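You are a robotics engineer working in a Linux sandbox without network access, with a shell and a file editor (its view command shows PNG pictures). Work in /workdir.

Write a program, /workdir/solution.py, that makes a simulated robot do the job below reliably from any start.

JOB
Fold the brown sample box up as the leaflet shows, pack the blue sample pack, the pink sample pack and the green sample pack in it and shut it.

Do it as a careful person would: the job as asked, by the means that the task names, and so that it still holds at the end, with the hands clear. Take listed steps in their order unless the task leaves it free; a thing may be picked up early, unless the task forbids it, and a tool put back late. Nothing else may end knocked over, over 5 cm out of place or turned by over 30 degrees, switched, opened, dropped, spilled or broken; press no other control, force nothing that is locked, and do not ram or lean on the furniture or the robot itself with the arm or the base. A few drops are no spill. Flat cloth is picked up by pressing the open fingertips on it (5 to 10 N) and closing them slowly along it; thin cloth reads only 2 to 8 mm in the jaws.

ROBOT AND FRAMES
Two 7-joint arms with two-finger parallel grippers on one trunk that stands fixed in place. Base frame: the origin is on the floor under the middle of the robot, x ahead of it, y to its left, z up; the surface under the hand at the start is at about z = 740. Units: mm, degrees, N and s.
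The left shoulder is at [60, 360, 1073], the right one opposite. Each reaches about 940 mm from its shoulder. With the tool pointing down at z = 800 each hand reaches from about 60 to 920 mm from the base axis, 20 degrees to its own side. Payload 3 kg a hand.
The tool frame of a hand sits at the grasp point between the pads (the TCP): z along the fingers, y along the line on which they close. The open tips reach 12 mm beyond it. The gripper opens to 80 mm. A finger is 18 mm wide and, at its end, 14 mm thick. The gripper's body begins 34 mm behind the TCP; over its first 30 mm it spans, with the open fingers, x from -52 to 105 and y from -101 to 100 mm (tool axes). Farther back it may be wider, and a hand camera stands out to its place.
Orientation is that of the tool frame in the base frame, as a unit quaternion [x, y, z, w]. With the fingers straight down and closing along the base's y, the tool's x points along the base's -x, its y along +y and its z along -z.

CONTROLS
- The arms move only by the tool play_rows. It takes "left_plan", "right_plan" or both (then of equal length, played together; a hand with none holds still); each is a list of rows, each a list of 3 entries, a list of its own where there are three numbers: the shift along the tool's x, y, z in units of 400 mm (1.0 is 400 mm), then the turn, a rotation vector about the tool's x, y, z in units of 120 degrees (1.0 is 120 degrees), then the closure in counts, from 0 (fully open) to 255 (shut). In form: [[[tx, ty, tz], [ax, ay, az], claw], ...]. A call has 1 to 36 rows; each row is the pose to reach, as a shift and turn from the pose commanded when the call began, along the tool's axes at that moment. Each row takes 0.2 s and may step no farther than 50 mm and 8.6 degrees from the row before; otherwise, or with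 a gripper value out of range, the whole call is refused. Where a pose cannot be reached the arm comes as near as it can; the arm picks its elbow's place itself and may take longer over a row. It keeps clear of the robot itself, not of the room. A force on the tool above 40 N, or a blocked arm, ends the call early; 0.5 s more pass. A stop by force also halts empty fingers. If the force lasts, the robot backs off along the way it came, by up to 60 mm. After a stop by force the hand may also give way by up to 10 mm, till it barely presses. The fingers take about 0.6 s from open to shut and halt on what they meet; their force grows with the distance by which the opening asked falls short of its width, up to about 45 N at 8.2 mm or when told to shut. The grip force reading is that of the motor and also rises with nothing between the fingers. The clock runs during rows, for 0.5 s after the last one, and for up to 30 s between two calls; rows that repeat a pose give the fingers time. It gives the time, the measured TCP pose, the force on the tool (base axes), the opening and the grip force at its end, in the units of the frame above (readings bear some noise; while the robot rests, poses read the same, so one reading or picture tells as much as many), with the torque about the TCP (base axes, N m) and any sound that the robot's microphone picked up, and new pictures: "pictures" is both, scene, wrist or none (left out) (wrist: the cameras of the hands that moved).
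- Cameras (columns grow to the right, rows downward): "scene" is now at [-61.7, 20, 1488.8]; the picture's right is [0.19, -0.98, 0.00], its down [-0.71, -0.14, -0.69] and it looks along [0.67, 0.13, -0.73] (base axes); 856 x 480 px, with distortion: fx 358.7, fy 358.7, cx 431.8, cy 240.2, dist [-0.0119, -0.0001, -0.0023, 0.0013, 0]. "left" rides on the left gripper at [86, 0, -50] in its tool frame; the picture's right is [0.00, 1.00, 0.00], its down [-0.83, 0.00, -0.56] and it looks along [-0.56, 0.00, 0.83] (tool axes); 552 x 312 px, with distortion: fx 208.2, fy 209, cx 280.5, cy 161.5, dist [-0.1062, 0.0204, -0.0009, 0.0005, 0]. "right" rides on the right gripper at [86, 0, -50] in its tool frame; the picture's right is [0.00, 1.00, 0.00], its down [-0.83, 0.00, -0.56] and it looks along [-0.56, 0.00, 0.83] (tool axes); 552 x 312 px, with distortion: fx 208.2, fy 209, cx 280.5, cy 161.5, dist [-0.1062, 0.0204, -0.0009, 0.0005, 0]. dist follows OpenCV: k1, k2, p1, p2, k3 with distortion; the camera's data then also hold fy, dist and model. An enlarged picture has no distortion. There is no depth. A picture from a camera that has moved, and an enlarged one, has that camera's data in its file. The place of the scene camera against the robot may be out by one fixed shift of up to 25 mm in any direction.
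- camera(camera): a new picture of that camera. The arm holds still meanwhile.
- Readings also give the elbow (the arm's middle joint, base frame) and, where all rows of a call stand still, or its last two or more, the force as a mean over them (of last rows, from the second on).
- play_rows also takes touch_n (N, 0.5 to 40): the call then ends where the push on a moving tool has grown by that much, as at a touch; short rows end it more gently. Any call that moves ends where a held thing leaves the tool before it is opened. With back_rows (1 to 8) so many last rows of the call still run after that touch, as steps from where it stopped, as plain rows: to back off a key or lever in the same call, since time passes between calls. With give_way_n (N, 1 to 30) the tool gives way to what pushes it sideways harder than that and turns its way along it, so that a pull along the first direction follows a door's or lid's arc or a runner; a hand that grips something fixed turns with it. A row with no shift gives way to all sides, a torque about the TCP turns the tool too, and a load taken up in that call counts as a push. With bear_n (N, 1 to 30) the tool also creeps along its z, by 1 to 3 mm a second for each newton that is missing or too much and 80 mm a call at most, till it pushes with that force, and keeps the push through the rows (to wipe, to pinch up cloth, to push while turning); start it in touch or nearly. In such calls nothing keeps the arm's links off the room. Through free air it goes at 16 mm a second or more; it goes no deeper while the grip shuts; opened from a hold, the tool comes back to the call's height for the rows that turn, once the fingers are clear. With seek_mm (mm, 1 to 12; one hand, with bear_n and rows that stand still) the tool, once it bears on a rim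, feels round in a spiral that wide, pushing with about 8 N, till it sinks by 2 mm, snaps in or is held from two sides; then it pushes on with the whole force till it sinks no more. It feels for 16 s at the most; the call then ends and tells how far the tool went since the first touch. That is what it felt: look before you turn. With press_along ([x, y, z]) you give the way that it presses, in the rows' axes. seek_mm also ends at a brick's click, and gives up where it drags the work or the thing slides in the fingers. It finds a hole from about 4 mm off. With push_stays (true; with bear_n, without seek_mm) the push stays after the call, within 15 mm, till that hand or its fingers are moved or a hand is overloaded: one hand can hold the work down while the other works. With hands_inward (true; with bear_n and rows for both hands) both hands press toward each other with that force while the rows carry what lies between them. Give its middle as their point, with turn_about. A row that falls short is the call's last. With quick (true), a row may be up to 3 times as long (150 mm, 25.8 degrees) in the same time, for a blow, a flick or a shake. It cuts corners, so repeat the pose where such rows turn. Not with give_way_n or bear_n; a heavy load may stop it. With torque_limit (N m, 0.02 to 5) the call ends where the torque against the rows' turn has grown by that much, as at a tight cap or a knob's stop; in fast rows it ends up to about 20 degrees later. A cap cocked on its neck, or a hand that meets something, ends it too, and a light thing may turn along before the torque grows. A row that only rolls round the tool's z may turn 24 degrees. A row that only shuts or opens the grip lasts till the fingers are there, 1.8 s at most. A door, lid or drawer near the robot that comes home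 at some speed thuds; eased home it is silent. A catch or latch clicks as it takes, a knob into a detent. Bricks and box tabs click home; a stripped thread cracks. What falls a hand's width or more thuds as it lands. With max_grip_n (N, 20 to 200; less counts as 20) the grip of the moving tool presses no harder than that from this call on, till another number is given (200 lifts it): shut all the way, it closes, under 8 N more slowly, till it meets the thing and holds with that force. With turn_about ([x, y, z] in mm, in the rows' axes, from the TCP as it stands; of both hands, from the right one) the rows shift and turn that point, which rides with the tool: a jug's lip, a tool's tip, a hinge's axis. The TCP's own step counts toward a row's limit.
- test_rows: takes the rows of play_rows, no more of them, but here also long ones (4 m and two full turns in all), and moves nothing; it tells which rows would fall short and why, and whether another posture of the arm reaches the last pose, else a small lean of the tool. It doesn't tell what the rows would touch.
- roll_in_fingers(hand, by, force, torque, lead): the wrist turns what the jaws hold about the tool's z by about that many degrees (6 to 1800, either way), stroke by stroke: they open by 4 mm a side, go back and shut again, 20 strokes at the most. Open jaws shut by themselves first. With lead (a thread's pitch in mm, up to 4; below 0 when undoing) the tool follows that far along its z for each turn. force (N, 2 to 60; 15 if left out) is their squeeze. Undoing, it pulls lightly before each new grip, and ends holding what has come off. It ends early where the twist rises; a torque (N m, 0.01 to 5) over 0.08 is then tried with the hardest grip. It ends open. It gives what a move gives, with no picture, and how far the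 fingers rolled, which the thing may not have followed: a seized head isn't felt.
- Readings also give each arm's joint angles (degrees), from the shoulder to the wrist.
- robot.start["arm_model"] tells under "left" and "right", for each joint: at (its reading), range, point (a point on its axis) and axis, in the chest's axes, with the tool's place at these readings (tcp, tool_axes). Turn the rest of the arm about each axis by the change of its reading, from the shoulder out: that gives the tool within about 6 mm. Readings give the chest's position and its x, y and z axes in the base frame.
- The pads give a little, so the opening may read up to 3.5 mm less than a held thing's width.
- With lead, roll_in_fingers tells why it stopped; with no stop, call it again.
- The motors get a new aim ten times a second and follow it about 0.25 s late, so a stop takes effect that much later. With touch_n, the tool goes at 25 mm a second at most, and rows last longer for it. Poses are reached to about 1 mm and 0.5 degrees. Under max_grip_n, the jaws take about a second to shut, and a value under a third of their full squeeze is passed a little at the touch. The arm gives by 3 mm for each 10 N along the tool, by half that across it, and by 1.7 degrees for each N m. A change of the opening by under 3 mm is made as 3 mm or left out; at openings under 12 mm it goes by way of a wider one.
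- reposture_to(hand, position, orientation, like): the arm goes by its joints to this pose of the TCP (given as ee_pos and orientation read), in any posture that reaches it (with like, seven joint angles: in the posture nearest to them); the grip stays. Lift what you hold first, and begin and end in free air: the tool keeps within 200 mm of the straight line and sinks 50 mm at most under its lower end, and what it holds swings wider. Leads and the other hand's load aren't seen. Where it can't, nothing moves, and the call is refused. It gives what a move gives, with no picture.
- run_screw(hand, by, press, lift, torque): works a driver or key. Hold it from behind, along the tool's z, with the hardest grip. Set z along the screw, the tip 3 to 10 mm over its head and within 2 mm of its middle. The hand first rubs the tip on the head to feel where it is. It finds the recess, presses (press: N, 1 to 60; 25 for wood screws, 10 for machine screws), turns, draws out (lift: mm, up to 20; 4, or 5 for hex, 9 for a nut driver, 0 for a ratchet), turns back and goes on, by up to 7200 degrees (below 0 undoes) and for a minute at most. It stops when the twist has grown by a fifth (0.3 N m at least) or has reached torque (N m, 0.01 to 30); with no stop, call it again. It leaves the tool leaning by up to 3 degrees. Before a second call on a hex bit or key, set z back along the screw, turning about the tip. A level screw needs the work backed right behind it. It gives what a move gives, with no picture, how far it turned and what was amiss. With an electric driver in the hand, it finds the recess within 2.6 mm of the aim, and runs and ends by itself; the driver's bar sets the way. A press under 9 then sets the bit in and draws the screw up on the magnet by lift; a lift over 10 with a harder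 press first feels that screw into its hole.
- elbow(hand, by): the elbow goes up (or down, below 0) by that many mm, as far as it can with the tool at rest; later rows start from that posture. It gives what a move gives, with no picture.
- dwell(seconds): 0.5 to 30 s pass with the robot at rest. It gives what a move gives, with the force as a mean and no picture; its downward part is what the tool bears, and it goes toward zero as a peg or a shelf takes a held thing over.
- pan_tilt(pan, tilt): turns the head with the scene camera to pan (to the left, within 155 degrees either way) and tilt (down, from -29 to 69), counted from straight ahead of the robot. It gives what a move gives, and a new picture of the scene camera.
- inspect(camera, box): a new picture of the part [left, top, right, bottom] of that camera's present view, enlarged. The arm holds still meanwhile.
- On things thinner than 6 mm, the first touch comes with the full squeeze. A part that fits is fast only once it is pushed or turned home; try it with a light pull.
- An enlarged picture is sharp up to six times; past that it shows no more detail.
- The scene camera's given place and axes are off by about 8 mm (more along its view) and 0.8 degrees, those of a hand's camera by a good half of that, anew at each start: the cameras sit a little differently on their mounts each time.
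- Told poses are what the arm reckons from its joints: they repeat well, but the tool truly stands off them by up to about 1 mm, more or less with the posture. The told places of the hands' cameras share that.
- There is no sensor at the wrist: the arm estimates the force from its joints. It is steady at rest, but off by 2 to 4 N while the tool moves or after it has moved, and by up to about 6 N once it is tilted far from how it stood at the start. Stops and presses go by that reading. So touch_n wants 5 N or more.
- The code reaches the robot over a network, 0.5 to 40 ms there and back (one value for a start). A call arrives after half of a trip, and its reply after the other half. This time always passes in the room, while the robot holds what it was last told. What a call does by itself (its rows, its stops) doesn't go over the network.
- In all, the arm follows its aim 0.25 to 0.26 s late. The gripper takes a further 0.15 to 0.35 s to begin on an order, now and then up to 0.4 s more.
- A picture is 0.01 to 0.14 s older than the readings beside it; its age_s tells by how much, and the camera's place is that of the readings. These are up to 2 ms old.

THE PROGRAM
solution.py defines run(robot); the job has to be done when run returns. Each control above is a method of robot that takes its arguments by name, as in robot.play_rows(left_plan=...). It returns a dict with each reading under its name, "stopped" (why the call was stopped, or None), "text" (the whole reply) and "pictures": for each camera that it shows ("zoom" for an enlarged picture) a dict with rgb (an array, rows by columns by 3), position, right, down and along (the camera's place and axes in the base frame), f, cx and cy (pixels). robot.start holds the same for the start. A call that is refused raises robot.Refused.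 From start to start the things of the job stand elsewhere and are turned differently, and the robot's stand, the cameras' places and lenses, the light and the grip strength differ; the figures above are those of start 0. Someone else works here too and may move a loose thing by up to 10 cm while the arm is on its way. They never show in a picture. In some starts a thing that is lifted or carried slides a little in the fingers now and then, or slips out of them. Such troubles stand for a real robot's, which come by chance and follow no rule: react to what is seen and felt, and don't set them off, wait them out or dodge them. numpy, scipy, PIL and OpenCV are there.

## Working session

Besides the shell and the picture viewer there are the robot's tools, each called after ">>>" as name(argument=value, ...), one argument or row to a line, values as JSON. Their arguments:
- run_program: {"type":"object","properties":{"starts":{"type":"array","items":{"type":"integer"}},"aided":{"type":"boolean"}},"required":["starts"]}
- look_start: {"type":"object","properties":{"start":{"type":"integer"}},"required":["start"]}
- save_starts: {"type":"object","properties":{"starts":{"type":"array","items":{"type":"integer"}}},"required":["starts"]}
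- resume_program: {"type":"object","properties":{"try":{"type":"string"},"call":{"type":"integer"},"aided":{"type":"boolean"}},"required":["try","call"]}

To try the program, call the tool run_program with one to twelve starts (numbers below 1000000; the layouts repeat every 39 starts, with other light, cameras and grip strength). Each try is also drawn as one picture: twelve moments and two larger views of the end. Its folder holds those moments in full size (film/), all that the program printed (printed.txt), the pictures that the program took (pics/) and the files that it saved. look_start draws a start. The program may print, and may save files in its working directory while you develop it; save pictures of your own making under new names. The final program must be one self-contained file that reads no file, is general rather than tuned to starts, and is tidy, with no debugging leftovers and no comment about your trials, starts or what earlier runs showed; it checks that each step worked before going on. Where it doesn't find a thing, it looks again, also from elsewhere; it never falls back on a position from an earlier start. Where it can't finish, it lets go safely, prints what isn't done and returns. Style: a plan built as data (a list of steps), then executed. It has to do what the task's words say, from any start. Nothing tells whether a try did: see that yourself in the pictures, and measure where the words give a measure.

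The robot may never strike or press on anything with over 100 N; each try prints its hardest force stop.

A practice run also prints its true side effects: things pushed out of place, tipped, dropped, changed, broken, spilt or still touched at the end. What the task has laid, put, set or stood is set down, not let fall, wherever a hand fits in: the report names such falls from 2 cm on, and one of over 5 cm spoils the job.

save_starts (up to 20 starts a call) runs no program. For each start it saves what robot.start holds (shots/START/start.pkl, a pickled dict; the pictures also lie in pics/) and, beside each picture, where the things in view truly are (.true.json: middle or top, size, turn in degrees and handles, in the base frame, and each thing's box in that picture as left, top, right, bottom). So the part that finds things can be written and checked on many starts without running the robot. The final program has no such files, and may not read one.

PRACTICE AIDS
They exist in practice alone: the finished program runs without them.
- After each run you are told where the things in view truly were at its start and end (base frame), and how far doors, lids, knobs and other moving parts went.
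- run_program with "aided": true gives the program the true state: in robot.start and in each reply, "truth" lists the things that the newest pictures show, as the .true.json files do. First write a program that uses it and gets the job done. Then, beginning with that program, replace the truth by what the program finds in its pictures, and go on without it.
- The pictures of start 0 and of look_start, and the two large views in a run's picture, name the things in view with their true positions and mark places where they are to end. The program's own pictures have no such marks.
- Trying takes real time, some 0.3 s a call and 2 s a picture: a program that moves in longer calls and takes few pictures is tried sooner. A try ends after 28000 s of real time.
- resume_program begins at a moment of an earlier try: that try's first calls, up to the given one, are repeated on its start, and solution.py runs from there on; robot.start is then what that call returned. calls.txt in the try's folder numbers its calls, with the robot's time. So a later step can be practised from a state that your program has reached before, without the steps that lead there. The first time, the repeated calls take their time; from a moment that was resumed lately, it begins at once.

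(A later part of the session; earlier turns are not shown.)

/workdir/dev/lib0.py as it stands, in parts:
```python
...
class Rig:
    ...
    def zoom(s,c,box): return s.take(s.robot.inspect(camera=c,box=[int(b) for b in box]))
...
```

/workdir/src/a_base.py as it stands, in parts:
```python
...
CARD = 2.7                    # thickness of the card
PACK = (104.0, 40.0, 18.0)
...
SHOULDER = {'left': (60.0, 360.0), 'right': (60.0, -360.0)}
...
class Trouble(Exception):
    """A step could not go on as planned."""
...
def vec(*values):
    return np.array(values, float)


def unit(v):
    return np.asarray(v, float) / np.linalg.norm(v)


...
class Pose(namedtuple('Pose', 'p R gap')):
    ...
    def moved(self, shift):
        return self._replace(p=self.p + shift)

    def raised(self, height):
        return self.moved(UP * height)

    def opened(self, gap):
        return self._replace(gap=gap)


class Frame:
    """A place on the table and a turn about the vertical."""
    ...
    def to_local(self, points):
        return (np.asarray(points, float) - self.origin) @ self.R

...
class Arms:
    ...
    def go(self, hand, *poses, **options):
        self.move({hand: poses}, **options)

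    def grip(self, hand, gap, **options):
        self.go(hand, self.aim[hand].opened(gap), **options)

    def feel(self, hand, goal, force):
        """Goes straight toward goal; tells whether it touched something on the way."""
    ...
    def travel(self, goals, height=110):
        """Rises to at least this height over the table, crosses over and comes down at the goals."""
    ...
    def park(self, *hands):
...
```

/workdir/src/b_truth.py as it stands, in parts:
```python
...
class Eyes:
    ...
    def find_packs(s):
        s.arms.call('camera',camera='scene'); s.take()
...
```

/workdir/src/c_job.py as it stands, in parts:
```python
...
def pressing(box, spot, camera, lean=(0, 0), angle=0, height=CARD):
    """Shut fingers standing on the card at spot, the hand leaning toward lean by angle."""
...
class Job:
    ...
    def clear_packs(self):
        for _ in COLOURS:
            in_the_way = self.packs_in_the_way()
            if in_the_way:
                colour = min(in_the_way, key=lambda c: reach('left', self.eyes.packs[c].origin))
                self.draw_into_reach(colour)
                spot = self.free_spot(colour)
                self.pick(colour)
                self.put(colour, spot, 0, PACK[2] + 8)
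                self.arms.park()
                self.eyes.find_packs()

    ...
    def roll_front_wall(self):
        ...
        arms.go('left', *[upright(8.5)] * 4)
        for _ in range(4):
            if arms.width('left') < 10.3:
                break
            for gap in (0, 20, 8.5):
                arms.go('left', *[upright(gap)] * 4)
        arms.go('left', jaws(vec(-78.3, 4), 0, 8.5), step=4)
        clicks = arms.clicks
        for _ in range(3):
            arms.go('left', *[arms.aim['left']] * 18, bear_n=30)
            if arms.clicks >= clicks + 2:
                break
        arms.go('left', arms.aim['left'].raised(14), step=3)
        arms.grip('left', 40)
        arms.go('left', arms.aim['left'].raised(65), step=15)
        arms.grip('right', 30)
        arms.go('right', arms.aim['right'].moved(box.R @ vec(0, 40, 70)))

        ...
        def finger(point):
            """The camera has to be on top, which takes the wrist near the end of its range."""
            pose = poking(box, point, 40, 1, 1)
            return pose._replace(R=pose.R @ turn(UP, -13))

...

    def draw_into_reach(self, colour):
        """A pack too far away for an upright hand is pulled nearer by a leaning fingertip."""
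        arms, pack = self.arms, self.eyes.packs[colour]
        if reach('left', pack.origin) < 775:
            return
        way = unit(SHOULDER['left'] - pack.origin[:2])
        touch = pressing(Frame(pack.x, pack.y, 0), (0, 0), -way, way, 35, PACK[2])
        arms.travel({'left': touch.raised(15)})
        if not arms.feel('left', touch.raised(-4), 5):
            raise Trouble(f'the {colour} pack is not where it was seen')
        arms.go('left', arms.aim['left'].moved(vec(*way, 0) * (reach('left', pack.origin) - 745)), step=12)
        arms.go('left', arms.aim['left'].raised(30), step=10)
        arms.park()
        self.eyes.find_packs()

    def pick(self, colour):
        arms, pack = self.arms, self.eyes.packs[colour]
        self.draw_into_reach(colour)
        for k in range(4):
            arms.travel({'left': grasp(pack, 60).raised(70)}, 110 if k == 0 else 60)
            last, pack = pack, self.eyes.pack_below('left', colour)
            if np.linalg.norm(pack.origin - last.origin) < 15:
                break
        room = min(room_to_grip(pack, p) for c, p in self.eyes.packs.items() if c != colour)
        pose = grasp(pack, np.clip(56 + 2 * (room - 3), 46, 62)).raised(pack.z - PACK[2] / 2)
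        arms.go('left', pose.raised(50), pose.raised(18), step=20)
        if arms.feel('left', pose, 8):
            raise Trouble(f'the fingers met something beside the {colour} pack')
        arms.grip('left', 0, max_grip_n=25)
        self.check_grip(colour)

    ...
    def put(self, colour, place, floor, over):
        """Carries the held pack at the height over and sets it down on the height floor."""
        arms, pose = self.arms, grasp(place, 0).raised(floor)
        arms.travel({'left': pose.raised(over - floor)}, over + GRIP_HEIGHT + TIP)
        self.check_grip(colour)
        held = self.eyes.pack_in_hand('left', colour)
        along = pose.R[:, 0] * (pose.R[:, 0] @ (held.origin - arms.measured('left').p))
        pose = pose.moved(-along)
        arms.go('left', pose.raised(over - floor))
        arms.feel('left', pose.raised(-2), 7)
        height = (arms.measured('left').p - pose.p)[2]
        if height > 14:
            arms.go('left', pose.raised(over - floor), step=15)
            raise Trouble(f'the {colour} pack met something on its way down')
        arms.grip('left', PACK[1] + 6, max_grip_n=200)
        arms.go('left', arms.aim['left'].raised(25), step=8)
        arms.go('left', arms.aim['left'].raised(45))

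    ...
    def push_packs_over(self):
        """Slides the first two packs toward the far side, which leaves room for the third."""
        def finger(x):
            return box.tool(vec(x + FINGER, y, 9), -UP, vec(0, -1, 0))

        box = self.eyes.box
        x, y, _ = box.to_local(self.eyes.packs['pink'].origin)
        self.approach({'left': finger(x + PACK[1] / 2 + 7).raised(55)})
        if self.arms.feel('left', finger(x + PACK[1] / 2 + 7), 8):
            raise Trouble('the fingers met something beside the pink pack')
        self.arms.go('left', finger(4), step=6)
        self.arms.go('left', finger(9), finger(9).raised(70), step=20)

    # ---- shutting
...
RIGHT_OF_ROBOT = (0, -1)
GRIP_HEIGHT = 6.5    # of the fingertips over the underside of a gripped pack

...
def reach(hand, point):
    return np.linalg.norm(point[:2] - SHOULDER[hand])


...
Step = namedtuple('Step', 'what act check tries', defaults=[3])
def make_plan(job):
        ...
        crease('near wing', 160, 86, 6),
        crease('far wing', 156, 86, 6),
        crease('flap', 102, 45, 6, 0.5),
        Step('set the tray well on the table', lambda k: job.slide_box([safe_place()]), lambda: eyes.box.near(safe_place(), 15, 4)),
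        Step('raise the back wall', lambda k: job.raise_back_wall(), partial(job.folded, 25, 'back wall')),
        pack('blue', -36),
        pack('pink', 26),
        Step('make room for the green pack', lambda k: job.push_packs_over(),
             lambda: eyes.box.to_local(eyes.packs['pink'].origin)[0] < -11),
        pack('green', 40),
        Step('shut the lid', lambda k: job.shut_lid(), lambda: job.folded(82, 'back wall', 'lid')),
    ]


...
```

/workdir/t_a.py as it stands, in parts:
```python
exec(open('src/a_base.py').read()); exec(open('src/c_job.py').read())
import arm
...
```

```bash
cd /workdir; ./L 1 200 | sed 's/NS8. FS8. //; s/NFE.. FFE.. //; s/FW.. WT.. IW1*.. //'
```

```text
== /workdir/runs/067_start30
edge 340 left 452 station 530 -40 box(535,-43,177) NBE88 FBE90 NW90 FW88 F54  b(115,-303,9,-82) p(13,-282,9,-87) g(-136,-239,9,-87)
6 t447 raise the back wall 
      7 L[34.4 -250.6 189.7] f[-1.6 -0.6 -0.1] w30.0 g0 R[15.6 390.5 189.7] f[0.7 1.5 -0.8] w0.0 g19 box(535,-43,177) NBE88 FBE90 NW90 FW88 F54
      8 L[0.1 -78.0 79.1] f[-0.7 1.2 -0.3] w30.0 g0 R[-0.4 348.9 21.2] f[-0.4 2.1 -2.9] w0.0 g19 box(535,-43,177) NBE88 FBE90 NW90 FW88 F54
      11 L[0.1 -77.4 39.1] f[0.1 1.8 -2.1] w30.0 g0 box(535,-43,177) NBE88 FBE90 NW90 FW88 F54
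      12 L[0.2 -78.1 39.4] f[0.6 0.7 -0.8] w9.3 g24 box(535,-43,177) NBE88 FBE90 NW90 FW88 F54
      13 L[-0.1 -85.0 40.5] f[-0.2 -1.0 -3.0] w9.3 g24 box(535,-41,177,t9) NBE88 FBE90 NW90 FW88 F54
      14 R[-0.4 277.8 21.6] f[-0.0 7.8 -2.9] w0.0 g18 box(535,-39,177,t8) NBE88 FBE90 NW90 FW88 F87
      15 L[-0.2 -79.3 39.9] f[0.7 -3.5 0.9] w9.3 g24 box(535,-42,177) NBE88 FBE90 NW90 FW88 F79 L9
      16 R[-0.4 83.1 187.6] f[-0.2 2.4 -3.5] w0.0 g19 box(535,-44,177,t2) NBE88 FBE90 NW90 FW88 F54 L10
      18 R[0.6 364.8 113.6] f[-0.3 1.7 -2.9] w0.0 g19 box(535,-43,177) NBE88 FBE90 NW90 FW88 F54 BW38 L9
      19 L[-0.0 -78.2 39.8] f[-1.0 0.5 -1.4] w30.2 g0 box(535,-43,177) NBE88 FBE90 NW90 FW88 F54 BW38 L9
      20 L[-0.0 -78.3 100.3] f[-2.0 -1.2 -2.4] w30.2 g0 box(535,-43,177) NBE88 FBE90 NW90 FW88 F54 BW38
      21 L[58.3 -365.4 190.5] f[-1.7 1.2 -1.1] w30.2 g0 R[25.5 424.1 190.3] f[1.3 -1.6 0.0] w0.0 g18 box(535,-43,177) NBE88 FBE90 NW90 FW88 F54 BW38
      22 L[93.5 -538.9 190.3] f[0.6 1.1 -1.9] w30.2 g0 R[41.0 460.3 190.3] f[-1.4 0.9 -1.2] w0.0 g18 box(535,-43,177) NBE88 FBE90 NW90 FW88 F54 BW38
    ok box(535,-43,177) NBE88 FBE90 NW90 FW88 F54 BW38  
24 t481 pack the blue pack 
      25 L[115.0 -303.0 88.4] f[-0.7 0.2 -0.6] w60.3 g0 box(535,-43,177) NBE88 FBE90 NW90 FW88 F54 BW38
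      28 L[114.8 -302.9 36.1] f[-2.1 0.8 0.9] w60.3 g0 box(535,-43,177) NBE88 FBE90 NW90 FW88 F54 BW38
      29 L[114.2 -303.3 18.2] f[-0.4 -0.6 -0.6] w60.3 g0 box(535,-43,177) NBE88 FBE90 NW90 FW88 F54 BW38
      30 L[114.2 -303.4 18.2] f[-0.6 -0.6 -0.7] w39.9 g24 box(535,-43,177) NBE88 FBE90 NW90 FW88 F54 BW38
      31 L[-36.4 4.4 80.3] f[1.6 -0.1 -1.6] w39.9 g24 box(535,-43,177) NBE88 FBE90 NW90 FW88 F54 BW38
      34 L[-36.3 3.5 80.2] f[2.1 0.1 -0.7] w39.9 g24 box(535,-43,177) NBE88 FBE90 NW90 FW88 F54 BW38
      35 L[-37.0 3.6 21.0] f[0.6 -1.8 2.0] w39.9 g24 box(535,-43,177) NBE88 FBE90 NW90 FW88 F54 BW38
      36 L[-36.9 3.7 21.1] f[-0.5 -0.1 -2.4] w45.9 g0 box(535,-43,177) NBE88 FBE90 NW90 FW88 F54 BW38
      37 L[-36.8 3.4 44.0] f[-1.0 0.2 -2.3] w45.9 g0 box(535,-43,177) NBE88 FBE90 NW90 FW88 F54 BW38
      38 L[-36.4 3.3 88.5] f[-1.7 0.4 -1.0] w45.9 g0 box(535,-43,177) NBE88 FBE90 NW90 FW88 F54 BW38
      39 L[93.2 -538.9 190.3] f[0.4 1.6 -1.0] w45.9 g0 box(535,-43,177) NBE88 FBE90 NW90 FW88 F54 BW38
    ok box(535,-43,177) NBE88 FBE90 NW90 FW88 F54 BW38  b(-37,4,12,-90) p(13,-282,9,-87) g(-136,-239,9,-87) 
41 t503 pack the pink pack 
      42 L[12.5 -281.3 88.9] f[-0.8 -2.3 -1.0] w60.0 g0 box(535,-43,177) NBE88 FBE90 NW90 FW88 F54 BW38
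      45 L[12.5 -281.2 36.0] f[1.2 -1.1 -0.9] w62.9 g0 box(535,-43,177) NBE88 FBE90 NW90 FW88 F54 BW38
      46 L[12.1 -281.2 18.6] f[-1.0 -1.1 -1.7] w62.9 g0 box(535,-43,177) NBE88 FBE90 NW90 FW88 F54 BW38
      47 L[12.1 -281.2 18.6] f[-1.0 -1.1 -1.7] w39.9 g24 box(535,-43,177) NBE88 FBE90 NW90 FW88 F54 BW38
      48 L[25.9 4.5 80.6] f[-0.3 -0.1 -1.5] w39.9 g24 box(535,-43,177) NBE88 FBE90 NW90 FW88 F54 BW38
      51 L[25.7 4.1 80.4] f[-0.6 -0.4 -1.7] w39.9 g24 box(535,-43,177) NBE88 FBE90 NW90 FW88 F54 BW38
      52 L[26.0 4.4 21.2] f[-1.0 0.7 1.2] w39.9 g24 box(535,-43,177) NBE88 FBE90 NW90 FW88 F54 BW38
      53 L[26.0 4.4 21.2] f[-1.1 0.8 0.6] w45.9 g0 box(535,-43,177) NBE88 FBE90 NW90 FW88 F54 BW38
      54 L[25.5 4.0 46.4] f[0.3 1.6 -1.8] w45.9 g0 box(535,-43,177) NBE88 FBE90 NW90 FW88 F54 BW38
      55 L[25.3 4.2 91.2] f[-2.5 -0.1 -2.0] w45.9 g0 box(535,-43,177) NBE88 FBE90 NW90 FW88 F54 BW38
      56 L[92.9 -539.3 190.1] f[-2.0 1.4 -1.2] w45.9 g0 box(535,-43,177) NBE88 FBE90 NW90 FW88 F54 BW38
    ok box(535,-43,177) NBE88 FBE90 NW90 FW88 F54 BW38  b(-37,4,12,-90) p(26,4,12,-90) g(-136,-239,9,-87) 
59 t525 make room for the green pack 
      60 L[66.4 5.5 76.6] f[-0.3 -0.6 0.6] w0.0 g18 box(535,-43,177) NBE88 FBE90 NW90 FW88 F54 BW38
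      63 L[66.3 5.0 20.3] f[-0.3 0.6 -0.4] w0.0 g19 box(535,-43,177) NBE88 FBE90 NW90 FW88 F54 BW38
      64 L[17.7 4.7 20.7] f[-0.4 0.3 -0.2] w0.0 g18 box(535,-43,177) NBE88 FBE90 NW90 FW88 F54 BW38
      65 L[22.1 4.0 90.5] f[-0.6 0.2 -2.7] w0.0 g18 box(535,-43,177) NBE88 FBE90 NW90 FW88 F54 BW38
      66 L[92.9 -538.8 190.1] f[-0.2 1.7 1.6] w0.0 g19 box(535,-43,177) NBE88 FBE90 NW90 FW88 F54 BW38
    ok box(535,-43,177) NBE88 FBE90 NW90 FW88 F54 BW38  b(-57,4,12,-90) p(-16,4,12,-90) g(-136,-239,9,-87) 
68 t539 pack the green pack 
      69 L[-136.2 -238.8 87.9] f[-1.7 -0.1 -1.3] w59.7 g0 box(535,-43,177) NBE88 FBE90 NW90 FW88 F54 BW38
      72 L[-136.2 -239.4 36.2] f[-0.8 -0.1 -1.0] w62.7 g0 box(535,-43,177) NBE88 FBE90 NW90 FW88 F54 BW38
      73 L[-136.1 -239.0 17.7] f[-2.7 0.4 0.3] w62.7 g0 box(535,-43,177) NBE88 FBE90 NW90 FW88 F54 BW38
      74 L[-136.2 -239.2 18.0] f[-2.6 0.1 0.4] w39.9 g24 box(535,-43,177) NBE88 FBE90 NW90 FW88 F54 BW38
      75 L[39.9 4.6 80.5] f[1.2 0.3 -0.9] w39.9 g24 box(535,-43,177) NBE88 FBE90 NW90 FW88 F54 BW38
      78 L[39.8 4.4 80.3] f[1.1 0.3 -0.9] w39.9 g24 box(535,-43,177) NBE88 FBE90 NW90 FW88 F54 BW38
      79 L[39.3 5.0 21.1] f[0.5 1.7 -1.6] w39.9 g24 box(535,-43,177) NBE88 FBE90 NW90 FW88 F54 BW38
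      80 L[39.3 5.0 21.0] f[0.5 1.7 -2.0] w45.9 g0 box(535,-43,177) NBE88 FBE90 NW90 FW88 F54 BW38
      81 L[39.5 4.8 45.6] f[-0.0 -1.3 -0.5] w45.9 g0 box(535,-43,177) NBE88 FBE90 NW90 FW88 F54 BW38
      82 L[40.0 4.5 90.5] f[2.2 0.7 -0.7] w45.9 g0 box(535,-43,177) NBE88 FBE90 NW90 FW88 F54 BW38
      83 L[93.2 -538.8 189.5] f[-0.3 -0.4 -1.3] w45.9 g0 box(535,-43,177) NBE88 FBE90 NW90 FW88 F54 BW38
    ok box(535,-43,177) NBE88 FBE90 NW90 FW88 F54 BW38  b(-69,3,12,-89) p(-23,4,12,-89) g(39,4,12,-90) 
86 t563 shut the lid 
      87 L[-0.6 -94.3 64.6] f[-0.3 0.8 -2.2] w0.0 g18 R[0.2 268.7 65.1] f[1.0 3.3 -2.0] w0.0 g19 box(535,-43,177) NBE88 FBE90 NW90 FW88 F54 BW38
      90 L[-0.3 -94.5 55.6] f[-0.4 -0.2 1.6] w0.0 g18 box(535,-43,177) NBE88 FBE90 NW90 FW88 F54 BW38
      91 L[-0.3 -94.5 55.5] f[0.3 -0.7 5.2] w0.0 g18 box(535,-43,177) NBE88 FBE90 NW90 FW88 F54 BW38
      92 L[-0.4 -94.5 55.5] f[0.9 -1.0 7.7] w0.0 g18 box(535,-43,177) NBE88 FBE90 NW90 FW88 F54 BW38
      93 R[-0.6 24.6 126.3] f[-0.6 4.8 -2.3] w0.0 g18 box(535,-43,177) NBE90 FBE90 NW90 FW88 F54 BW90 L44
      94 R[-0.1 37.8 112.8] f[4.9 3.6 -0.2] w0.0 g19 box(535,-43,177) NBE90 FBE90 NW90 FW88 F54 BW90 L44
      95 R[0.1 72.0 70.4] f[1.0 4.8 0.4] w60.2 g2 box(535,-43,177) NBE90 FBE90 NW90 FW88 F54 BW90 L48
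      96 L[0.2 -141.8 198.0] f[1.2 0.5 -2.1] w0.0 g18 box(535,-42,177) NBE90 FBE90 NW90 FW88 F54 BW90 L47
      97 L[-0.5 -69.7 148.5] f[-1.0 -3.9 -1.1] w0.0 g18 box(535,-41,177) NBE90 FBE90 NW90 FW88 F71 BW90 L48
      98 L[-0.8 -84.0 63.9] f[-0.7 -2.1 -1.6] w0.0 g19 R[-0.3 59.7 62.6] f[1.2 5.3 1.9] w59.8 g1 box(535,-42,177) NBE90 FBE90 NW90 FW88 F97 BW89 L79
      99 L[0.0 -131.9 97.7] f[0.7 1.1 -1.9] w0.0 g18 box(536,-41,177) NBE89 FBE90 NW90 FW88 F94 BW88 L80
   ! 100 stopped in row 4 (right hand): the force on the tool passed its limit at 49 N (the readings are from after the stop); th
      100 R[-2.3 51.6 71.5] f[-0.4 0.3 3.4] w59.7 g1 box(536,-34,178) NBE89 FBE89 NW89 FW88 F92 BW86 L82
   TROUBLE stopped in row 4 (right hand): the force on the tool passed its limit at 49 N (the readings are from after the stop); the commanded pose is now the measured one
      101 R[-0.8 60.3 129.1] f[-0.1 2.0 -1.3] w59.7 g0 box(536,-34,178) NBE89 FBE89 NW89 FW88 F92 BW86 L82
      102 L[0.3 -152.2 154.2] f[-0.2 -0.2 -1.7] w0.0 g18 box(536,-34,178) NBE89 FBE89 NW89 FW88 F92 BW86 L82
      103 L[94.7 -538.3 191.0] f[-1.4 1.7 -0.2] w0.0 g18 box(536,-34,178) NBE89 FBE89 NW89 FW88 F92 BW86 L82
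      104 R[41.1 459.7 193.9] f[-1.9 0.4 0.8] w59.7 g0 box(536,-34,178) NBE89 FBE89 NW89 FW88 F92 BW86 L82
107 t600 shut the lid #2 <- box(536,-34,178) NBE89 FBE89 NW89 FW88 F92 BW86 L82
      108 L[-0.3 -94.9 64.2] f[-1.3 1.4 -1.3] w0.0 g18 R[0.4 164.5 173.7] f[-0.7 1.5 -2.8] w0.0 g19 box(536,-34,178) NBE89 FBE89 NW89 FW88 F92 BW86 L82
      111 L[-0.1 -94.0 55.5] f[-0.2 1.5 3.6] w0.0 g19 box(536,-35,178) NBE89 FBE89 NW89 FW88 F92 BW86 L82
      112 L[-0.1 -94.0 55.5] f[0.1 1.4 6.1] w0.0 g18 box(536,-35,178) NBE89 FBE89 NW89 FW88 F92 BW86 L82
      113 L[-0.1 -93.9 55.4] f[0.6 1.1 8.5] w0.0 g18 box(536,-35,178) NBE89 FBE89 NW89 FW88 F92 BW86 L82
      114 R[0.5 24.6 124.9] f[1.0 1.8 -2.5] w0.0 g19 box(536,-35,178) NBE89 FBE89 NW89 FW88 F92 BW86 L82
      115 R[0.2 37.6 112.3] f[-0.0 1.3 -3.7] w0.0 g18 box(536,-35,178) NBE89 FBE89 NW89 FW88 F92 BW86 L82
      116 R[-0.1 71.9 69.2] f[1.3 5.1 -2.3] w60.3 g2 box(536,-35,178) NBE89 FBE90 NW89 FW88 F55 BW90 L53
      117 L[0.3 -142.9 197.1] f[0.6 -2.4 -4.1] w0.0 g19 box(536,-27,178) NBE89 FBE90 NW89 FW88 F55 BW80 L60
      118 L[0.0 -69.4 148.5] f[-2.2 1.9 -1.1] w0.0 g18 box(536,-26,178) NBE89 FBE89 NW89 FW88 F61 BW80 L60
      119 L[-0.4 -83.2 64.0] f[0.7 -3.4 0.0] w0.0 g18 R[-0.3 60.1 62.2] f[0.3 4.9 0.4] w60.0 g0 box(536,-32,178) NBE89 FBE89 NW89 FW87 F97 BW86 L82
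      120 L[0.5 -132.6 97.3] f[-0.0 1.2 -3.3] w0.0 g18 box(536,-31,178) NBE89 FBE89 NW89 FW87 F92 BW86 L82
   ! 121 stopped in row 4 (right hand): the force on the tool passed its limit at 46 N (the readings are from after the stop); th
      121 R[-2.8 53.0 70.6] f[-2.6 2.5 2.9] w59.8 g1 box(537,-26,178) NBE89 FBE89 NW89 FW87 F92 BW86 L82
   TROUBLE stopped in row 4 (right hand): the force on the tool passed its limit at 46 N (the readings are from after the stop); the commanded pose is now the measured one
      122 R[-1.5 61.7 128.5] f[1.1 1.4 -0.1] w59.7 g0 box(537,-26,178) NBE89 FBE89 NW89 FW87 F92 BW86 L82
      123 L[0.5 -152.6 153.4] f[-0.1 0.1 -2.4] w0.0 g18 box(537,-26,178) NBE89 FBE89 NW89 FW87 F92 BW86 L82
      124 L[86.8 -530.8 189.7] f[0.5 -2.0 -1.7] w0.0 g18 box(537,-26,178) NBE89 FBE89 NW89 FW87 F92 BW86 L82
      125 R[50.7 467.8 193.7] f[-0.5 2.1 0.5] w59.7 g0 box(537,-26,178) NBE89 FBE89 NW89 FW87 F92 BW86 L82
128 t635 shut the lid #3 <- box(537,-26,178) NBE89 FBE89 NW89 FW87 F92 BW86 L82
      129 L[0.1 -94.7 63.5] f[-0.8 0.5 -1.6] w0.0 g18 R[0.1 164.8 174.2] f[1.8 1.5 -1.1] w0.0 g17 box(537,-26,178) NBE89 FBE89 NW89 FW87 F92 BW86 L82
      132 L[-0.6 -94.3 55.1] f[-0.7 -0.7 1.6] w0.0 g18 box(537,-27,178) NBE89 FBE89 NW89 FW87 F92 BW86 L82
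      133 L[-0.6 -94.5 54.8] f[-1.0 -0.4 6.7] w0.0 g18 box(537,-27,178) NBE89 FBE89 NW89 FW87 F92 BW86 L82
      134 L[-0.6 -94.6 54.8] f[-0.7 -0.5 9.6] w0.0 g19 box(537,-27,178) NBE89 FBE89 NW89 FW87 F92 BW86 L82
      135 R[0.1 24.7 125.1] f[1.0 1.7 -2.9] w0.0 g16 box(537,-27,178) NBE89 FBE89 NW89 FW87 F92 BW86 L82
      136 R[0.4 37.4 112.1] f[1.4 3.1 -2.2] w0.0 g17 box(537,-27,178) NBE89 FBE89 NW89 FW87 F92 BW86 L82
      137 R[-0.7 73.0 68.9] f[1.5 6.0 -2.2] w60.1 g0 box(537,-27,178) NBE90 FBE90 NW89 FW87 F96 BW90 L77
      138 L[0.9 -142.8 197.5] f[-1.6 -1.4 -2.5] w0.0 g18 box(537,-21,178) NBE89 FBE89 NW89 FW87 F91 BW86 L81
      139 L[-0.3 -69.8 147.1] f[-1.4 1.9 -2.5] w0.0 g18 box(537,-21,178) NBE89 FBE89 NW89 FW87 F91 BW86 L81
   ! 140 stopped in row 16 (left hand): the force on the tool passed its limit at 55 N (the readings are from after the stop); th
      140 L[-0.5 -79.4 89.8] f[-1.2 2.5 1.7] w0.4 g1 R[0.5 60.9 63.1] f[0.0 1.9 -1.8] w59.7 g0 box(535,-23,178) NBE89 FBE89 NW89 FW87 F92 BW86 L82
   TROUBLE stopped in row 16 (left hand): the force on the tool passed its limit at 55 N (the readings are from after the stop); the commanded pose is now the measured one
      141 R[-0.6 85.5 117.0] f[0.6 2.0 -1.3] w59.7 g0 box(535,-23,178) NBE89 FBE89 NW89 FW87 F92 BW86 L82
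      142 L[0.1 -101.0 145.2] f[0.7 1.1 -0.1] w0.0 g0 box(535,-23,178) NBE89 FBE89 NW89 FW87 F92 BW86 L82
      143 L[86.3 -523.2 193.1] f[-1.4 -0.9 -1.6] w0.0 g0 box(535,-23,178) NBE89 FBE89 NW89 FW87 F92 BW86 L82
      144 R[50.8 476.3 189.7] f[0.8 2.0 0.0] w59.7 g0 box(535,-23,178) NBE89 FBE89 NW89 FW87 F92 BW86 L82
    FAILED box(535,-23,178) NBE89 FBE89 NW89 FW87 F92 BW86 L82  b(-69,3,12,-89) p(-24,4,12,-89) g(38,4,12,89) 
end 148
```

```bash
cd /workdir; ls runs/067*/p0*.pkl | wc -l; python3 - <<'E'
import pickle,cv2,numpy as np
o=[]
for n in (76,89):
    d=pickle.load(open(f'runs/067_start30/p{n:04d}.pkl','rb'))
    for k,c in d['pictures'].items():
        im=cv2.imdecode(c['rgb'],1); print(n,k,im.shape); o.append(cv2.resize(im,(856,480)))
cv2.imwrite('m.png',np.vstack(o)[...,::-1])
E
```

```text
42
76 left (312, 552, 3)
89 zoom (479, 856, 3)
```

View /workdir/m.png

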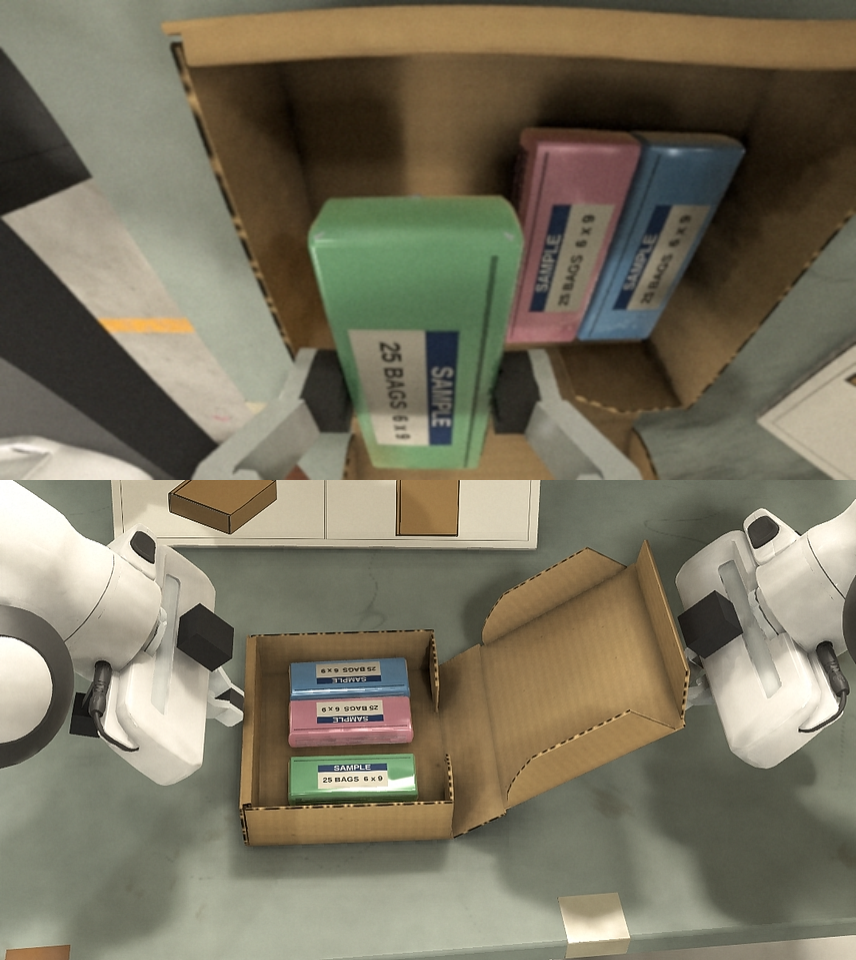

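```bash
cd /workdir; python3 - <<'E'
s=open('src/c_job.py').read()
s=s.replace("""        for _ in range(3):
            arms.go('left', *[arms.aim['left']] * 18, bear_n=30)
            if arms.clicks >= clicks + 2:
                break
""","""        for _ in range(2):
            if arms.clicks < clicks + 2:
                arms.go('left', *[arms.aim['left']] * 18, bear_n=30)
        arms.go('left', *[arms.aim['left'].opened(16)] * 18, bear_n=30)
""")
s=s.replace("arms.go('left', arms.aim['left'].raised(14), step=3)","arms.go('left', arms.aim['left'].raised(17), step=3)")
a=s.index("    def draw_into_reach"); b=s.index("    def pick(")
s=s[:a]+'''    def drag_pack(self, colour, touch, shift):
        """A fingertip rests lightly on the pack and takes it along."""
        arms = self.arms
        arms.travel({'left': touch.raised(10)})
        if not arms.feel('left', touch.raised(-4), 5):
            raise Trouble(f'the {colour} pack is not where it was seen')
        arms.go('left', arms.aim['left'].moved(shift), step=5)
        arms.go('left', arms.aim['left'].raised(8), step=4)
        arms.go('left', arms.aim['left'].raised(50))

    def draw_into_reach(self, colour):
        """A pack too far away for an upright hand is pulled nearer by a leaning one."""
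        pack = self.eyes.packs[colour]
        if reach('left', pack.origin) > 775:
            way = unit(SHOULDER['left'] - pack.origin[:2])
            touch = pressing(Frame(pack.x, pack.y, 0), (0, 0), -way, way, 35, PACK[2])
            self.drag_pack(colour, touch, vec(*way, 0) * (reach('left', pack.origin) - 745))
            self.arms.park()
            self.eyes.find_packs()

'''+s[b:]
s=s.replace("""        arms, pack = self.arms, self.eyes.packs[colour]
        self.draw_into_reach(colour)
""","""        self.draw_into_reach(colour)
        arms, pack = self.arms, self.eyes.packs[colour]
""")
s=s.replace("arms.grip('left', PACK[1] + 6, max_grip_n=200)","arms.grip('left', PACK[1] + 4.5, max_grip_n=200)")
s=s.replace("""        self.arms.go('left', finger(4), step=6)
        self.arms.go('left', finger(9), finger(9).raised(70), step=20)
""","""        self.arms.go('left', finger(2), step=5)
        self.arms.go('left', finger(9), finger(9).raised(70), step=20)

    def packs_under_the_wings(self):
        box = self.eyes.box
        return [c for c, pack in self.eyes.packs.items() if abs(box.to_local(pack.origin)[0]) > 56]

    def centre_pack(self):
        box, colour = self.eyes.box, self.packs_under_the_wings()[0]
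        x, y, _ = box.to_local(self.eyes.packs[colour].origin)
        touch = pressing(box, (x - np.sign(x) * 6, y), (1, 0), height=CARD + PACK[2])
        self.drag_pack(colour, touch, box.R @ vec(np.sign(x) * 48 - x, 0, 0))
""")
s=s.replace("[0] < -11),","[0] < -14),")
s=s.replace("""        pack('green', 40),
""","""        pack('green', 42),
        Step('leave room for the wings', lambda k: job.centre_pack(), lambda: not job.packs_under_the_wings(), 4),
""")
s=s.replace("GRIP_HEIGHT = 6.5 ","GRIP_HEIGHT = 7.5 ")
open('src/c_job.py','w').write(s)
E
./mk b_truth "VERBOSE=('room','back wall','lid'); FROM=['make room']; SEED={'front wall':90,'near side':89,'far side':89,'back wall':38}"; sed -n 302,307p runs/067*/calls.txt
```

```text
302 519.8 s play_rows
303 523.8 s play_rows
304 524.6 s reposture_to
305 524.6 s camera
306 524.7 s inspect
307 528.7 s play_rows
```

>>> resume_program(
  try="067_start30",
  call=306,
  aided=true,
)

```text
start 30: the program ran to its end; ended at 632 s after 69 calls; force stops 0; side effects: none; picture: runs/068_start30/film.png
truly, at the start (base frame, mm): brown sample box middle [572.0, -144.0, 741.0], turned 167.0 degrees; blue sample pack middle [436.0, 266.0, 749.0], turned 95.0 degrees; brown sample box inside top [572.0, -146.0, 743.0], turned 167.0 degrees; pink sample pack middle [534.0, 167.0, 749.0], turned -6.0 degrees; green sample pack middle [673.0, 184.0, 749.0], turned -93.0 degrees; brown sample box right side middle [459.0, -119.0, 741.0], turned to 0.0 degrees (shut 90.0, open 0.0); brown sample box back wall middle [549.0, -248.0, 741.0], turned to -0.0 degrees (shut 90.0, open 0.0); brown sample box right back ear middle [436.0, -221.0, 741.0], turned to 0.0 degrees (shut 90.0, open 0.0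); brown sample box front wall middle [596.0, -41.0, 741.0], turned to -0.0 degrees (shut 90.0, open 0.0); brown sample box right front ear middle [483.0, -14.0, 741.0], turned to -0.0 degrees (shut 90.0, open 0.0); brown sample box left side middle [685.0, -170.0, 741.0], turned to 0.0 degrees (shut 90.0, open 0.0); brown sample box wall top middle [602.0, -15.0, 741.0], turned to -0.0 degrees (shut 90.0, open 0.0); brown sample box left back ear middle [662.0, -273.0, 741.0], turned to 0.0 degrees (shut 90.0, open 0.0); brown sample box lid middle [527.0, -346.0, 741.0], turned to 0.0 degrees (shut 90.0, open 0.0); brown sample box right lid wing middle [423.0, -325.0, 741.0], turned to 0.0 degrees (shut 90.0, open 0.0); brown sample box inner wall middle [608.0, 12.0, 741.0], turned to 0.0 degrees (shut 90.0, open 0.0)
truly, at the end (base frame, mm): brown sample box middle [536.0, -40.0, 741.0], turned 177.0 degrees; blue sample pack middle [590.0, -46.0, 752.0], turned 88.0 degrees; pink sample pack middle [550.0, -45.0, 752.0], turned 88.0 degrees; green sample pack middle [494.0, -42.0, 752.0], turned -93.0 degrees; brown sample box back wall middle [532.0, -122.0, 766.0], turned to 87.7 degrees (shut 90.0, open 0.0); brown sample box right back ear middle [467.0, -115.0, 766.0], turned to 89.4 degrees (shut 90.0, open 0.0); brown sample box left back ear middle [596.0, -121.0, 766.0], turned to 89.6 degrees (shut 90.0, open 0.0)
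truly, parts that move: brown sample box right side turns from 90 (shut) to 0 (open) degrees: 0 at the start, 0 to 89.6 on the way, 89.6 at the end; brown sample box back wall turns from 90 (shut) to 0 (open) degrees: -0 at the start, -0.1 to 90.6 on the way, 87.7 at the end; brown sample box right back ear turns from 90 (shut) to 0 (open) degrees: 0 at the start, 0 to 93.4 on the way, 89.4 at the end; brown sample box front wall turns from 90 (shut) to 0 (open) degrees: -0 at the start, -0 to 90.5 on the way, 89.6 at the end; brown sample box right front ear turns from 90 (shut) to 0 (open) degrees: -0 at the start, -0 to 90 on the way, 89.6 at the end; brown sample box left side turns from 90 (shut) to 0 (open) degrees: 0 at the start, 0 to 89.6 on the way, 89.6 at the end; brown sample box wall top turns from 90 (shut) to 0 (open) degrees: -0 at the start, -0 to 78.9 on the way, 75.6 at the end; brown sample box left back ear turns from 90 (shut) to 0 (open) degrees: 0 at the start, 0 to 93.5 on the way, 89.6 at the end
```

```bash
cd /workdir; ./L 1 200 | sed 's/NS8. FS8. //; s/NFE.. FFE.. //; s/FW.. WT.. IW1*.. //'
```

```text
== /workdir/runs/068_start30
edge 340 left 452 station 530 -40 box(535,-43,177) NBE88 FBE90 NW90 FW88 F54 BW38  b(-37,4,12,-90) p(26,4,12,-90) g(-136,-239,9,-87)
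6 t527 make room for the green pack 
      7 L[66.1 4.7 75.8] f[-0.4 1.0 -1.3] w0.0 g19 box(535,-43,177) NFE90 NBE88 FBE90 NW90 FW88 F54 BW38
      10 L[66.8 4.8 21.0] f[0.7 2.3 -2.7] w0.0 g19 box(535,-43,177) NFE90 NBE88 FBE90 NW90 FW88 F54 BW38
      11 L[15.8 4.9 20.8] f[-0.0 0.9 -0.2] w0.0 g19 box(535,-43,177) NFE90 NBE88 FBE90 NW90 FW88 F54 BW38
      12 L[23.0 4.2 90.6] f[-1.0 -1.2 -1.1] w0.0 g19 box(535,-43,177) NFE90 NBE88 FBE90 NW90 FW88 F54 BW38
      13 L[92.8 -538.8 189.8] f[-2.2 -0.8 -2.2] w0.0 g18 box(535,-43,177) NFE90 NBE88 FBE90 NW90 FW88 F54 BW38
    ok box(535,-43,177) NFE90 NBE88 FBE90 NW90 FW88 F54 BW38  b(-59,3,12,-90) p(-18,4,12,-90) g(-136,-239,9,-87) 
15 t543 pack the green pack 
    ok box(535,-43,177) NFE90 NBE88 FBE90 NW90 FW88 F54 BW38  b(-59,3,12,-90) p(-18,4,12,-90) g(41,4,12,-90) 
33 t568 leave room for the wings 
      34 L[-53.6 3.4 42.6] f[-2.0 3.1 -2.6] w0.0 g19 box(535,-43,177) NFE90 NBE88 FBE90 NW90 FW88 F54 BW38
      35 L[-53.3 2.5 32.9] f[-0.1 -1.0 -1.6] w0.0 g18 box(535,-43,177) NFE90 NBE88 FBE90 NW90 FW88 F54 BW37
      36 L[-42.3 2.4 32.9] f[-0.2 0.2 -1.3] w0.0 g18 box(535,-43,177) NFE90 NBE88 FBE90 NW90 FW88 F54 BW37
      37 L[-42.1 3.2 40.5] f[0.3 0.9 -1.1] w0.0 g18 box(535,-43,177) NFE90 NBE88 FBE90 NW90 FW88 F54 BW37
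      38 L[-42.4 2.5 90.7] f[-2.1 0.3 -2.4] w0.0 g18 box(535,-43,177) NFE90 NBE88 FBE90 NW90 FW88 F54 BW37
      39 L[93.9 -539.1 189.9] f[-0.1 1.4 -3.9] w0.0 g18 box(535,-43,177) NFE90 NBE88 FBE90 NW90 FW88 F54 BW37
42 t582 leave room for the wings #2 <- box(535,-43,177) NFE90 NBE88 FBE90 NW90 FW88 F54 BW37
      43 L[-50.3 3.3 42.0] f[-0.8 1.2 -1.0] w0.0 g18 box(535,-43,177) NFE90 NBE88 FBE90 NW90 FW88 F54 BW37
      44 L[-50.4 2.9 33.0] f[0.5 0.4 -0.2] w0.0 g19 box(535,-43,177) NFE90 NBE88 FBE90 NW90 FW88 F54 BW37
      45 L[-42.1 2.7 33.1] f[-0.7 1.0 -1.3] w0.0 g18 box(535,-43,177) NFE90 NBE88 FBE90 NW90 FW88 F54 BW37
      46 L[-42.0 3.0 40.7] f[0.0 1.0 -1.1] w0.0 g18 box(535,-43,177) NFE90 NBE88 FBE90 NW90 FW88 F54 BW37
      47 L[-42.2 2.7 90.4] f[0.9 -1.8 -3.3] w0.0 g19 box(535,-43,177) NFE90 NBE88 FBE90 NW90 FW88 F54 BW37
      48 L[94.0 -539.0 189.8] f[-0.2 -0.3 -2.2] w0.0 g19 box(535,-43,177) NFE90 NBE88 FBE90 NW90 FW88 F54 BW37
    ok box(535,-43,177) NFE90 NBE88 FBE90 NW90 FW88 F54 BW37  
51 t596 shut the lid 
      52 L[-0.2 -94.8 64.6] f[0.5 -0.1 -2.9] w0.0 g18 R[-0.3 268.7 63.8] f[2.4 2.4 -2.1] w0.0 g19 box(535,-43,177) NFE90 NBE88 FBE90 NW90 FW88 F54 BW37
      55 L[-0.3 -94.5 55.3] f[-2.1 -0.4 0.1] w0.0 g18 box(535,-43,177) NFE90 NBE88 FBE90 NW90 FW88 F54 BW37
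      56 L[-0.3 -94.5 55.1] f[-0.6 -1.4 7.0] w0.0 g19 box(535,-43,177) NFE90 NBE88 FBE90 NW90 FW88 F54 BW37
      57 R[-0.2 25.0 125.1] f[1.7 6.4 -2.8] w0.0 g18 box(535,-43,177) NFE90 NBE90 FBE90 NW90 FW88 F54 BW90 L44
      58 R[-0.2 38.0 112.4] f[2.2 2.0 -1.6] w0.0 g19 box(535,-43,177) NFE90 NBE90 FBE90 NW90 FW88 F54 BW90 L45
      59 R[0.4 72.2 69.5] f[2.6 3.6 -0.1] w60.1 g1 box(535,-43,177) NFE90 NBE90 FBE90 NW90 FW88 F53 BW90 L49
      60 L[0.0 -141.8 197.9] f[0.4 1.1 -1.1] w0.0 g18 box(535,-39,177) NFE90 NBE90 FBE90 NW90 FW88 F53 BW90 L46
      61 L[-0.6 -70.3 148.4] f[1.2 -2.7 -1.7] w0.0 g18 box(535,-39,177) NFE90 NBE90 FBE90 NW90 FW88 F72 BW90 L48
      62 L[-0.3 -84.2 63.4] f[-2.2 -2.2 -1.3] w0.0 g18 R[-0.7 60.3 61.2] f[0.5 5.4 0.6] w60.1 g1 box(536,-41,177) NFE90 NBE89 FBE89 NW89 FW88 F93 BW86 L83
      63 L[0.7 -131.9 97.7] f[0.2 -1.1 -2.5] w0.0 g19 box(536,-40,177) NFE90 NBE89 FBE89 NW89 FW88 F92 BW86 L83
      64 R[-0.6 52.5 58.8] f[2.5 3.0 15.7] w59.4 g0 box(536,-40,177) NFE90 NBE93 FBE93 NW89 FW88 F88 BW90 L92
      65 L[93.4 -539.0 189.6] f[-1.1 0.0 -0.6] w0.0 g19 box(536,-40,177) NS90 FS90 NFE90 NBE93 FBE94 NW89 FW88 F88 BW91 L92
      66 R[-0.4 68.1 134.4] f[0.0 1.2 0.6] w59.7 g0 box(536,-40,177) NS90 FS90 NFE90 NBE89 FBE90 NW89 FW88 F85 BW88 L95
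      67 R[40.9 459.6 190.2] f[1.4 -1.1 -0.2] w59.7 g0 box(536,-40,177) NS90 FS90 NFE90 NBE89 FBE90 NW89 FW88 F85 BW88 L95
    ok box(536,-40,177) NS90 FS90 NFE90 NBE89 FBE90 NW89 FW88 F85 BW88 L95  b(-54,3,12,-89) p(-14,4,12,-89) g(42,4,12,-90) 
end 69
```

```bash
cd /workdir; python3 - <<'E'
import cv2,glob
f=sorted(glob.glob('runs/068_start30/pics/*zoom.png'))[-1]; a=cv2.imread(f)
b=cv2.imread('start0/pics/000_scene.png'); cv2.imwrite('m.png',a)
E
ls runs/068_start30/film
```

```text
00_444s.png
01_495s.png
02_524s.png
03_527s.png
04_527s.png
05_543s.png
06_546s.png
07_568s.png
08_582s.png
09_600s.png
10_632s.png
11_632s.png
```

View /workdir/runs/068_start30/film.png

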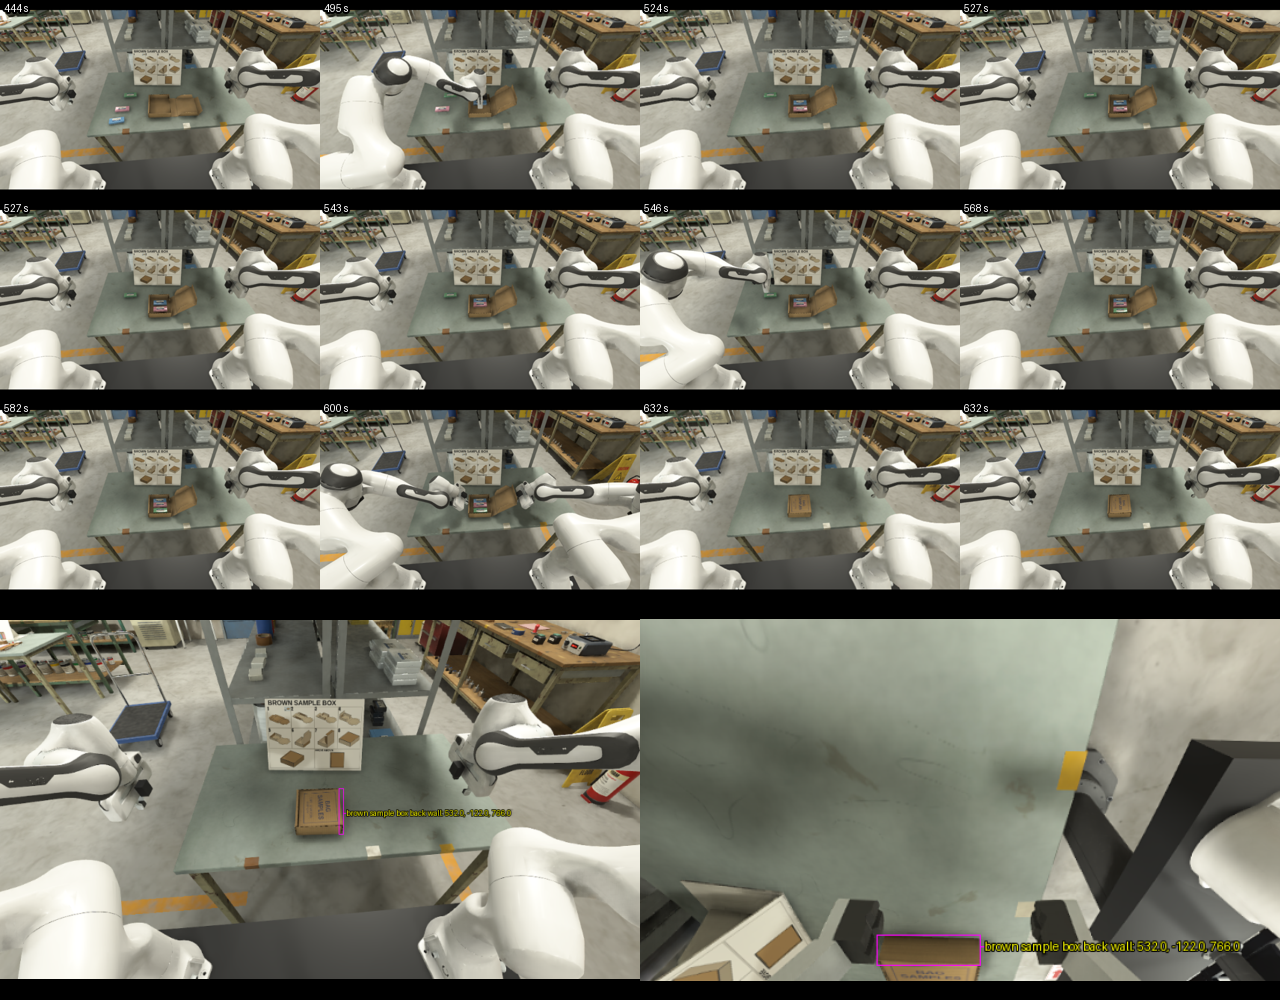

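```bash
cd /workdir; python3 - <<'E'
import json,glob
for s in range(39):
    th={}
    for f in glob.glob(f'shots/{s}/pics/*.true.json'):
        for t in json.load(open(f))['things']: th[t['name']]=t
    b=th['brown sample box']; l=th.get('leaflet')
    if s==0: print(l); print(th['brown sample box inside'] if 'brown sample box inside' in th else th.keys())
    print(s,b['centre'],b['yaw']%360,l and (l['centre'],l['size'],l['yaw']),end=' | ' if s%2==0 else '\n')
E
python3 - <<'E'
import cv2,numpy as np
cv2.imwrite('/workdir/m.png',np.vstack([np.hstack([cv2.imread(f'/workdir/shots/{s}/pics/000_scene.png')[20:400,100:800] for s in r]) for r in ((8,20),(24,3))]))
E
```

```text
None
{'name': 'brown sample box inside', 'top': [584.0, -16.0, 743.0], 'size': [156.0, 126.0], 'yaw': 164.0}
0 [584.0, -14.0, 741.0] 164.0 None | 1 [727.0, -223.0, 741.0] 174.0 None
2 [622.0, -62.0, 741.0] 176.0 ([896.0, -149.0, 873.0], [420.0, 193.0, 265.0], -99.0) | 3 [628.0, -247.0, 741.0] 162.0 None
4 [626.0, -77.0, 741.0] 152.0 None | 5 [666.0, -48.0, 741.0] 197.0 None
6 [572.0, -347.0, 741.0] 216.0 ([887.0, -222.0, 873.0], [420.0, 193.0, 265.0], -90.0) | 7 [592.0, -219.0, 741.0] 187.0 None
8 [636.0, -311.0, 741.0] 187.0 None | 9 [560.0, -22.0, 741.0] 169.0 ([948.0, -75.0, 873.0], [420.0, 193.0, 265.0], -86.0)
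10 [577.0, 4.0, 741.0] 181.0 None | 11 [646.0, -124.0, 741.0] 187.0 None
12 [650.0, -188.0, 741.0] 200.0 None | 13 [578.0, -84.0, 741.0] 203.0 None
14 [647.0, -249.0, 741.0] 210.0 None | 15 [516.0, -193.0, 741.0] 171.0 None
16 [552.0, -36.0, 741.0] 195.0 None | 17 [671.0, -124.0, 741.0] 168.0 None
18 [587.0, -94.0, 741.0] 199.0 None | 19 [643.0, -33.0, 741.0] 156.0 ([967.0, -125.0, 873.0], [420.0, 193.0, 265.0], -83.0)
20 [722.0, -265.0, 741.0] 15.0 None | 21 [701.0, -260.0, 741.0] 191.0 None
22 [670.0, -311.0, 741.0] 187.0 None | 23 [606.0, -230.0, 741.0] 148.0 None
24 [545.0, -80.0, 741.0] 193.0 None | 25 [572.0, -233.0, 741.0] 179.0 None
26 [556.0, -213.0, 741.0] 153.0 None | 27 [638.0, -328.0, 741.0] 161.0 None
28 [566.0, -166.0, 741.0] 194.0 ([874.0, -334.0, 873.0], [420.0, 193.0, 265.0], -109.0) | 29 [576.0, -104.0, 741.0] 151.0 ([936.0, -98.0, 873.0], [420.0, 193.0, 265.0], -80.0)
30 [572.0, -144.0, 741.0] 167.0 None | 31 [641.0, -136.0, 741.0] 211.0 None
32 [687.0, -308.0, 741.0] 190.0 None | 33 [549.0, -33.0, 741.0] 145.0 None
34 [687.0, -128.0, 741.0] 188.0 None | 35 [658.0, -112.0, 741.0] 180.0 None
36 [698.0, -204.0, 741.0] 147.0 None | 37 [585.0, -271.0, 741.0] 186.0 None
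38 [649.0, -147.0, 741.0] 142.0 None | 
```

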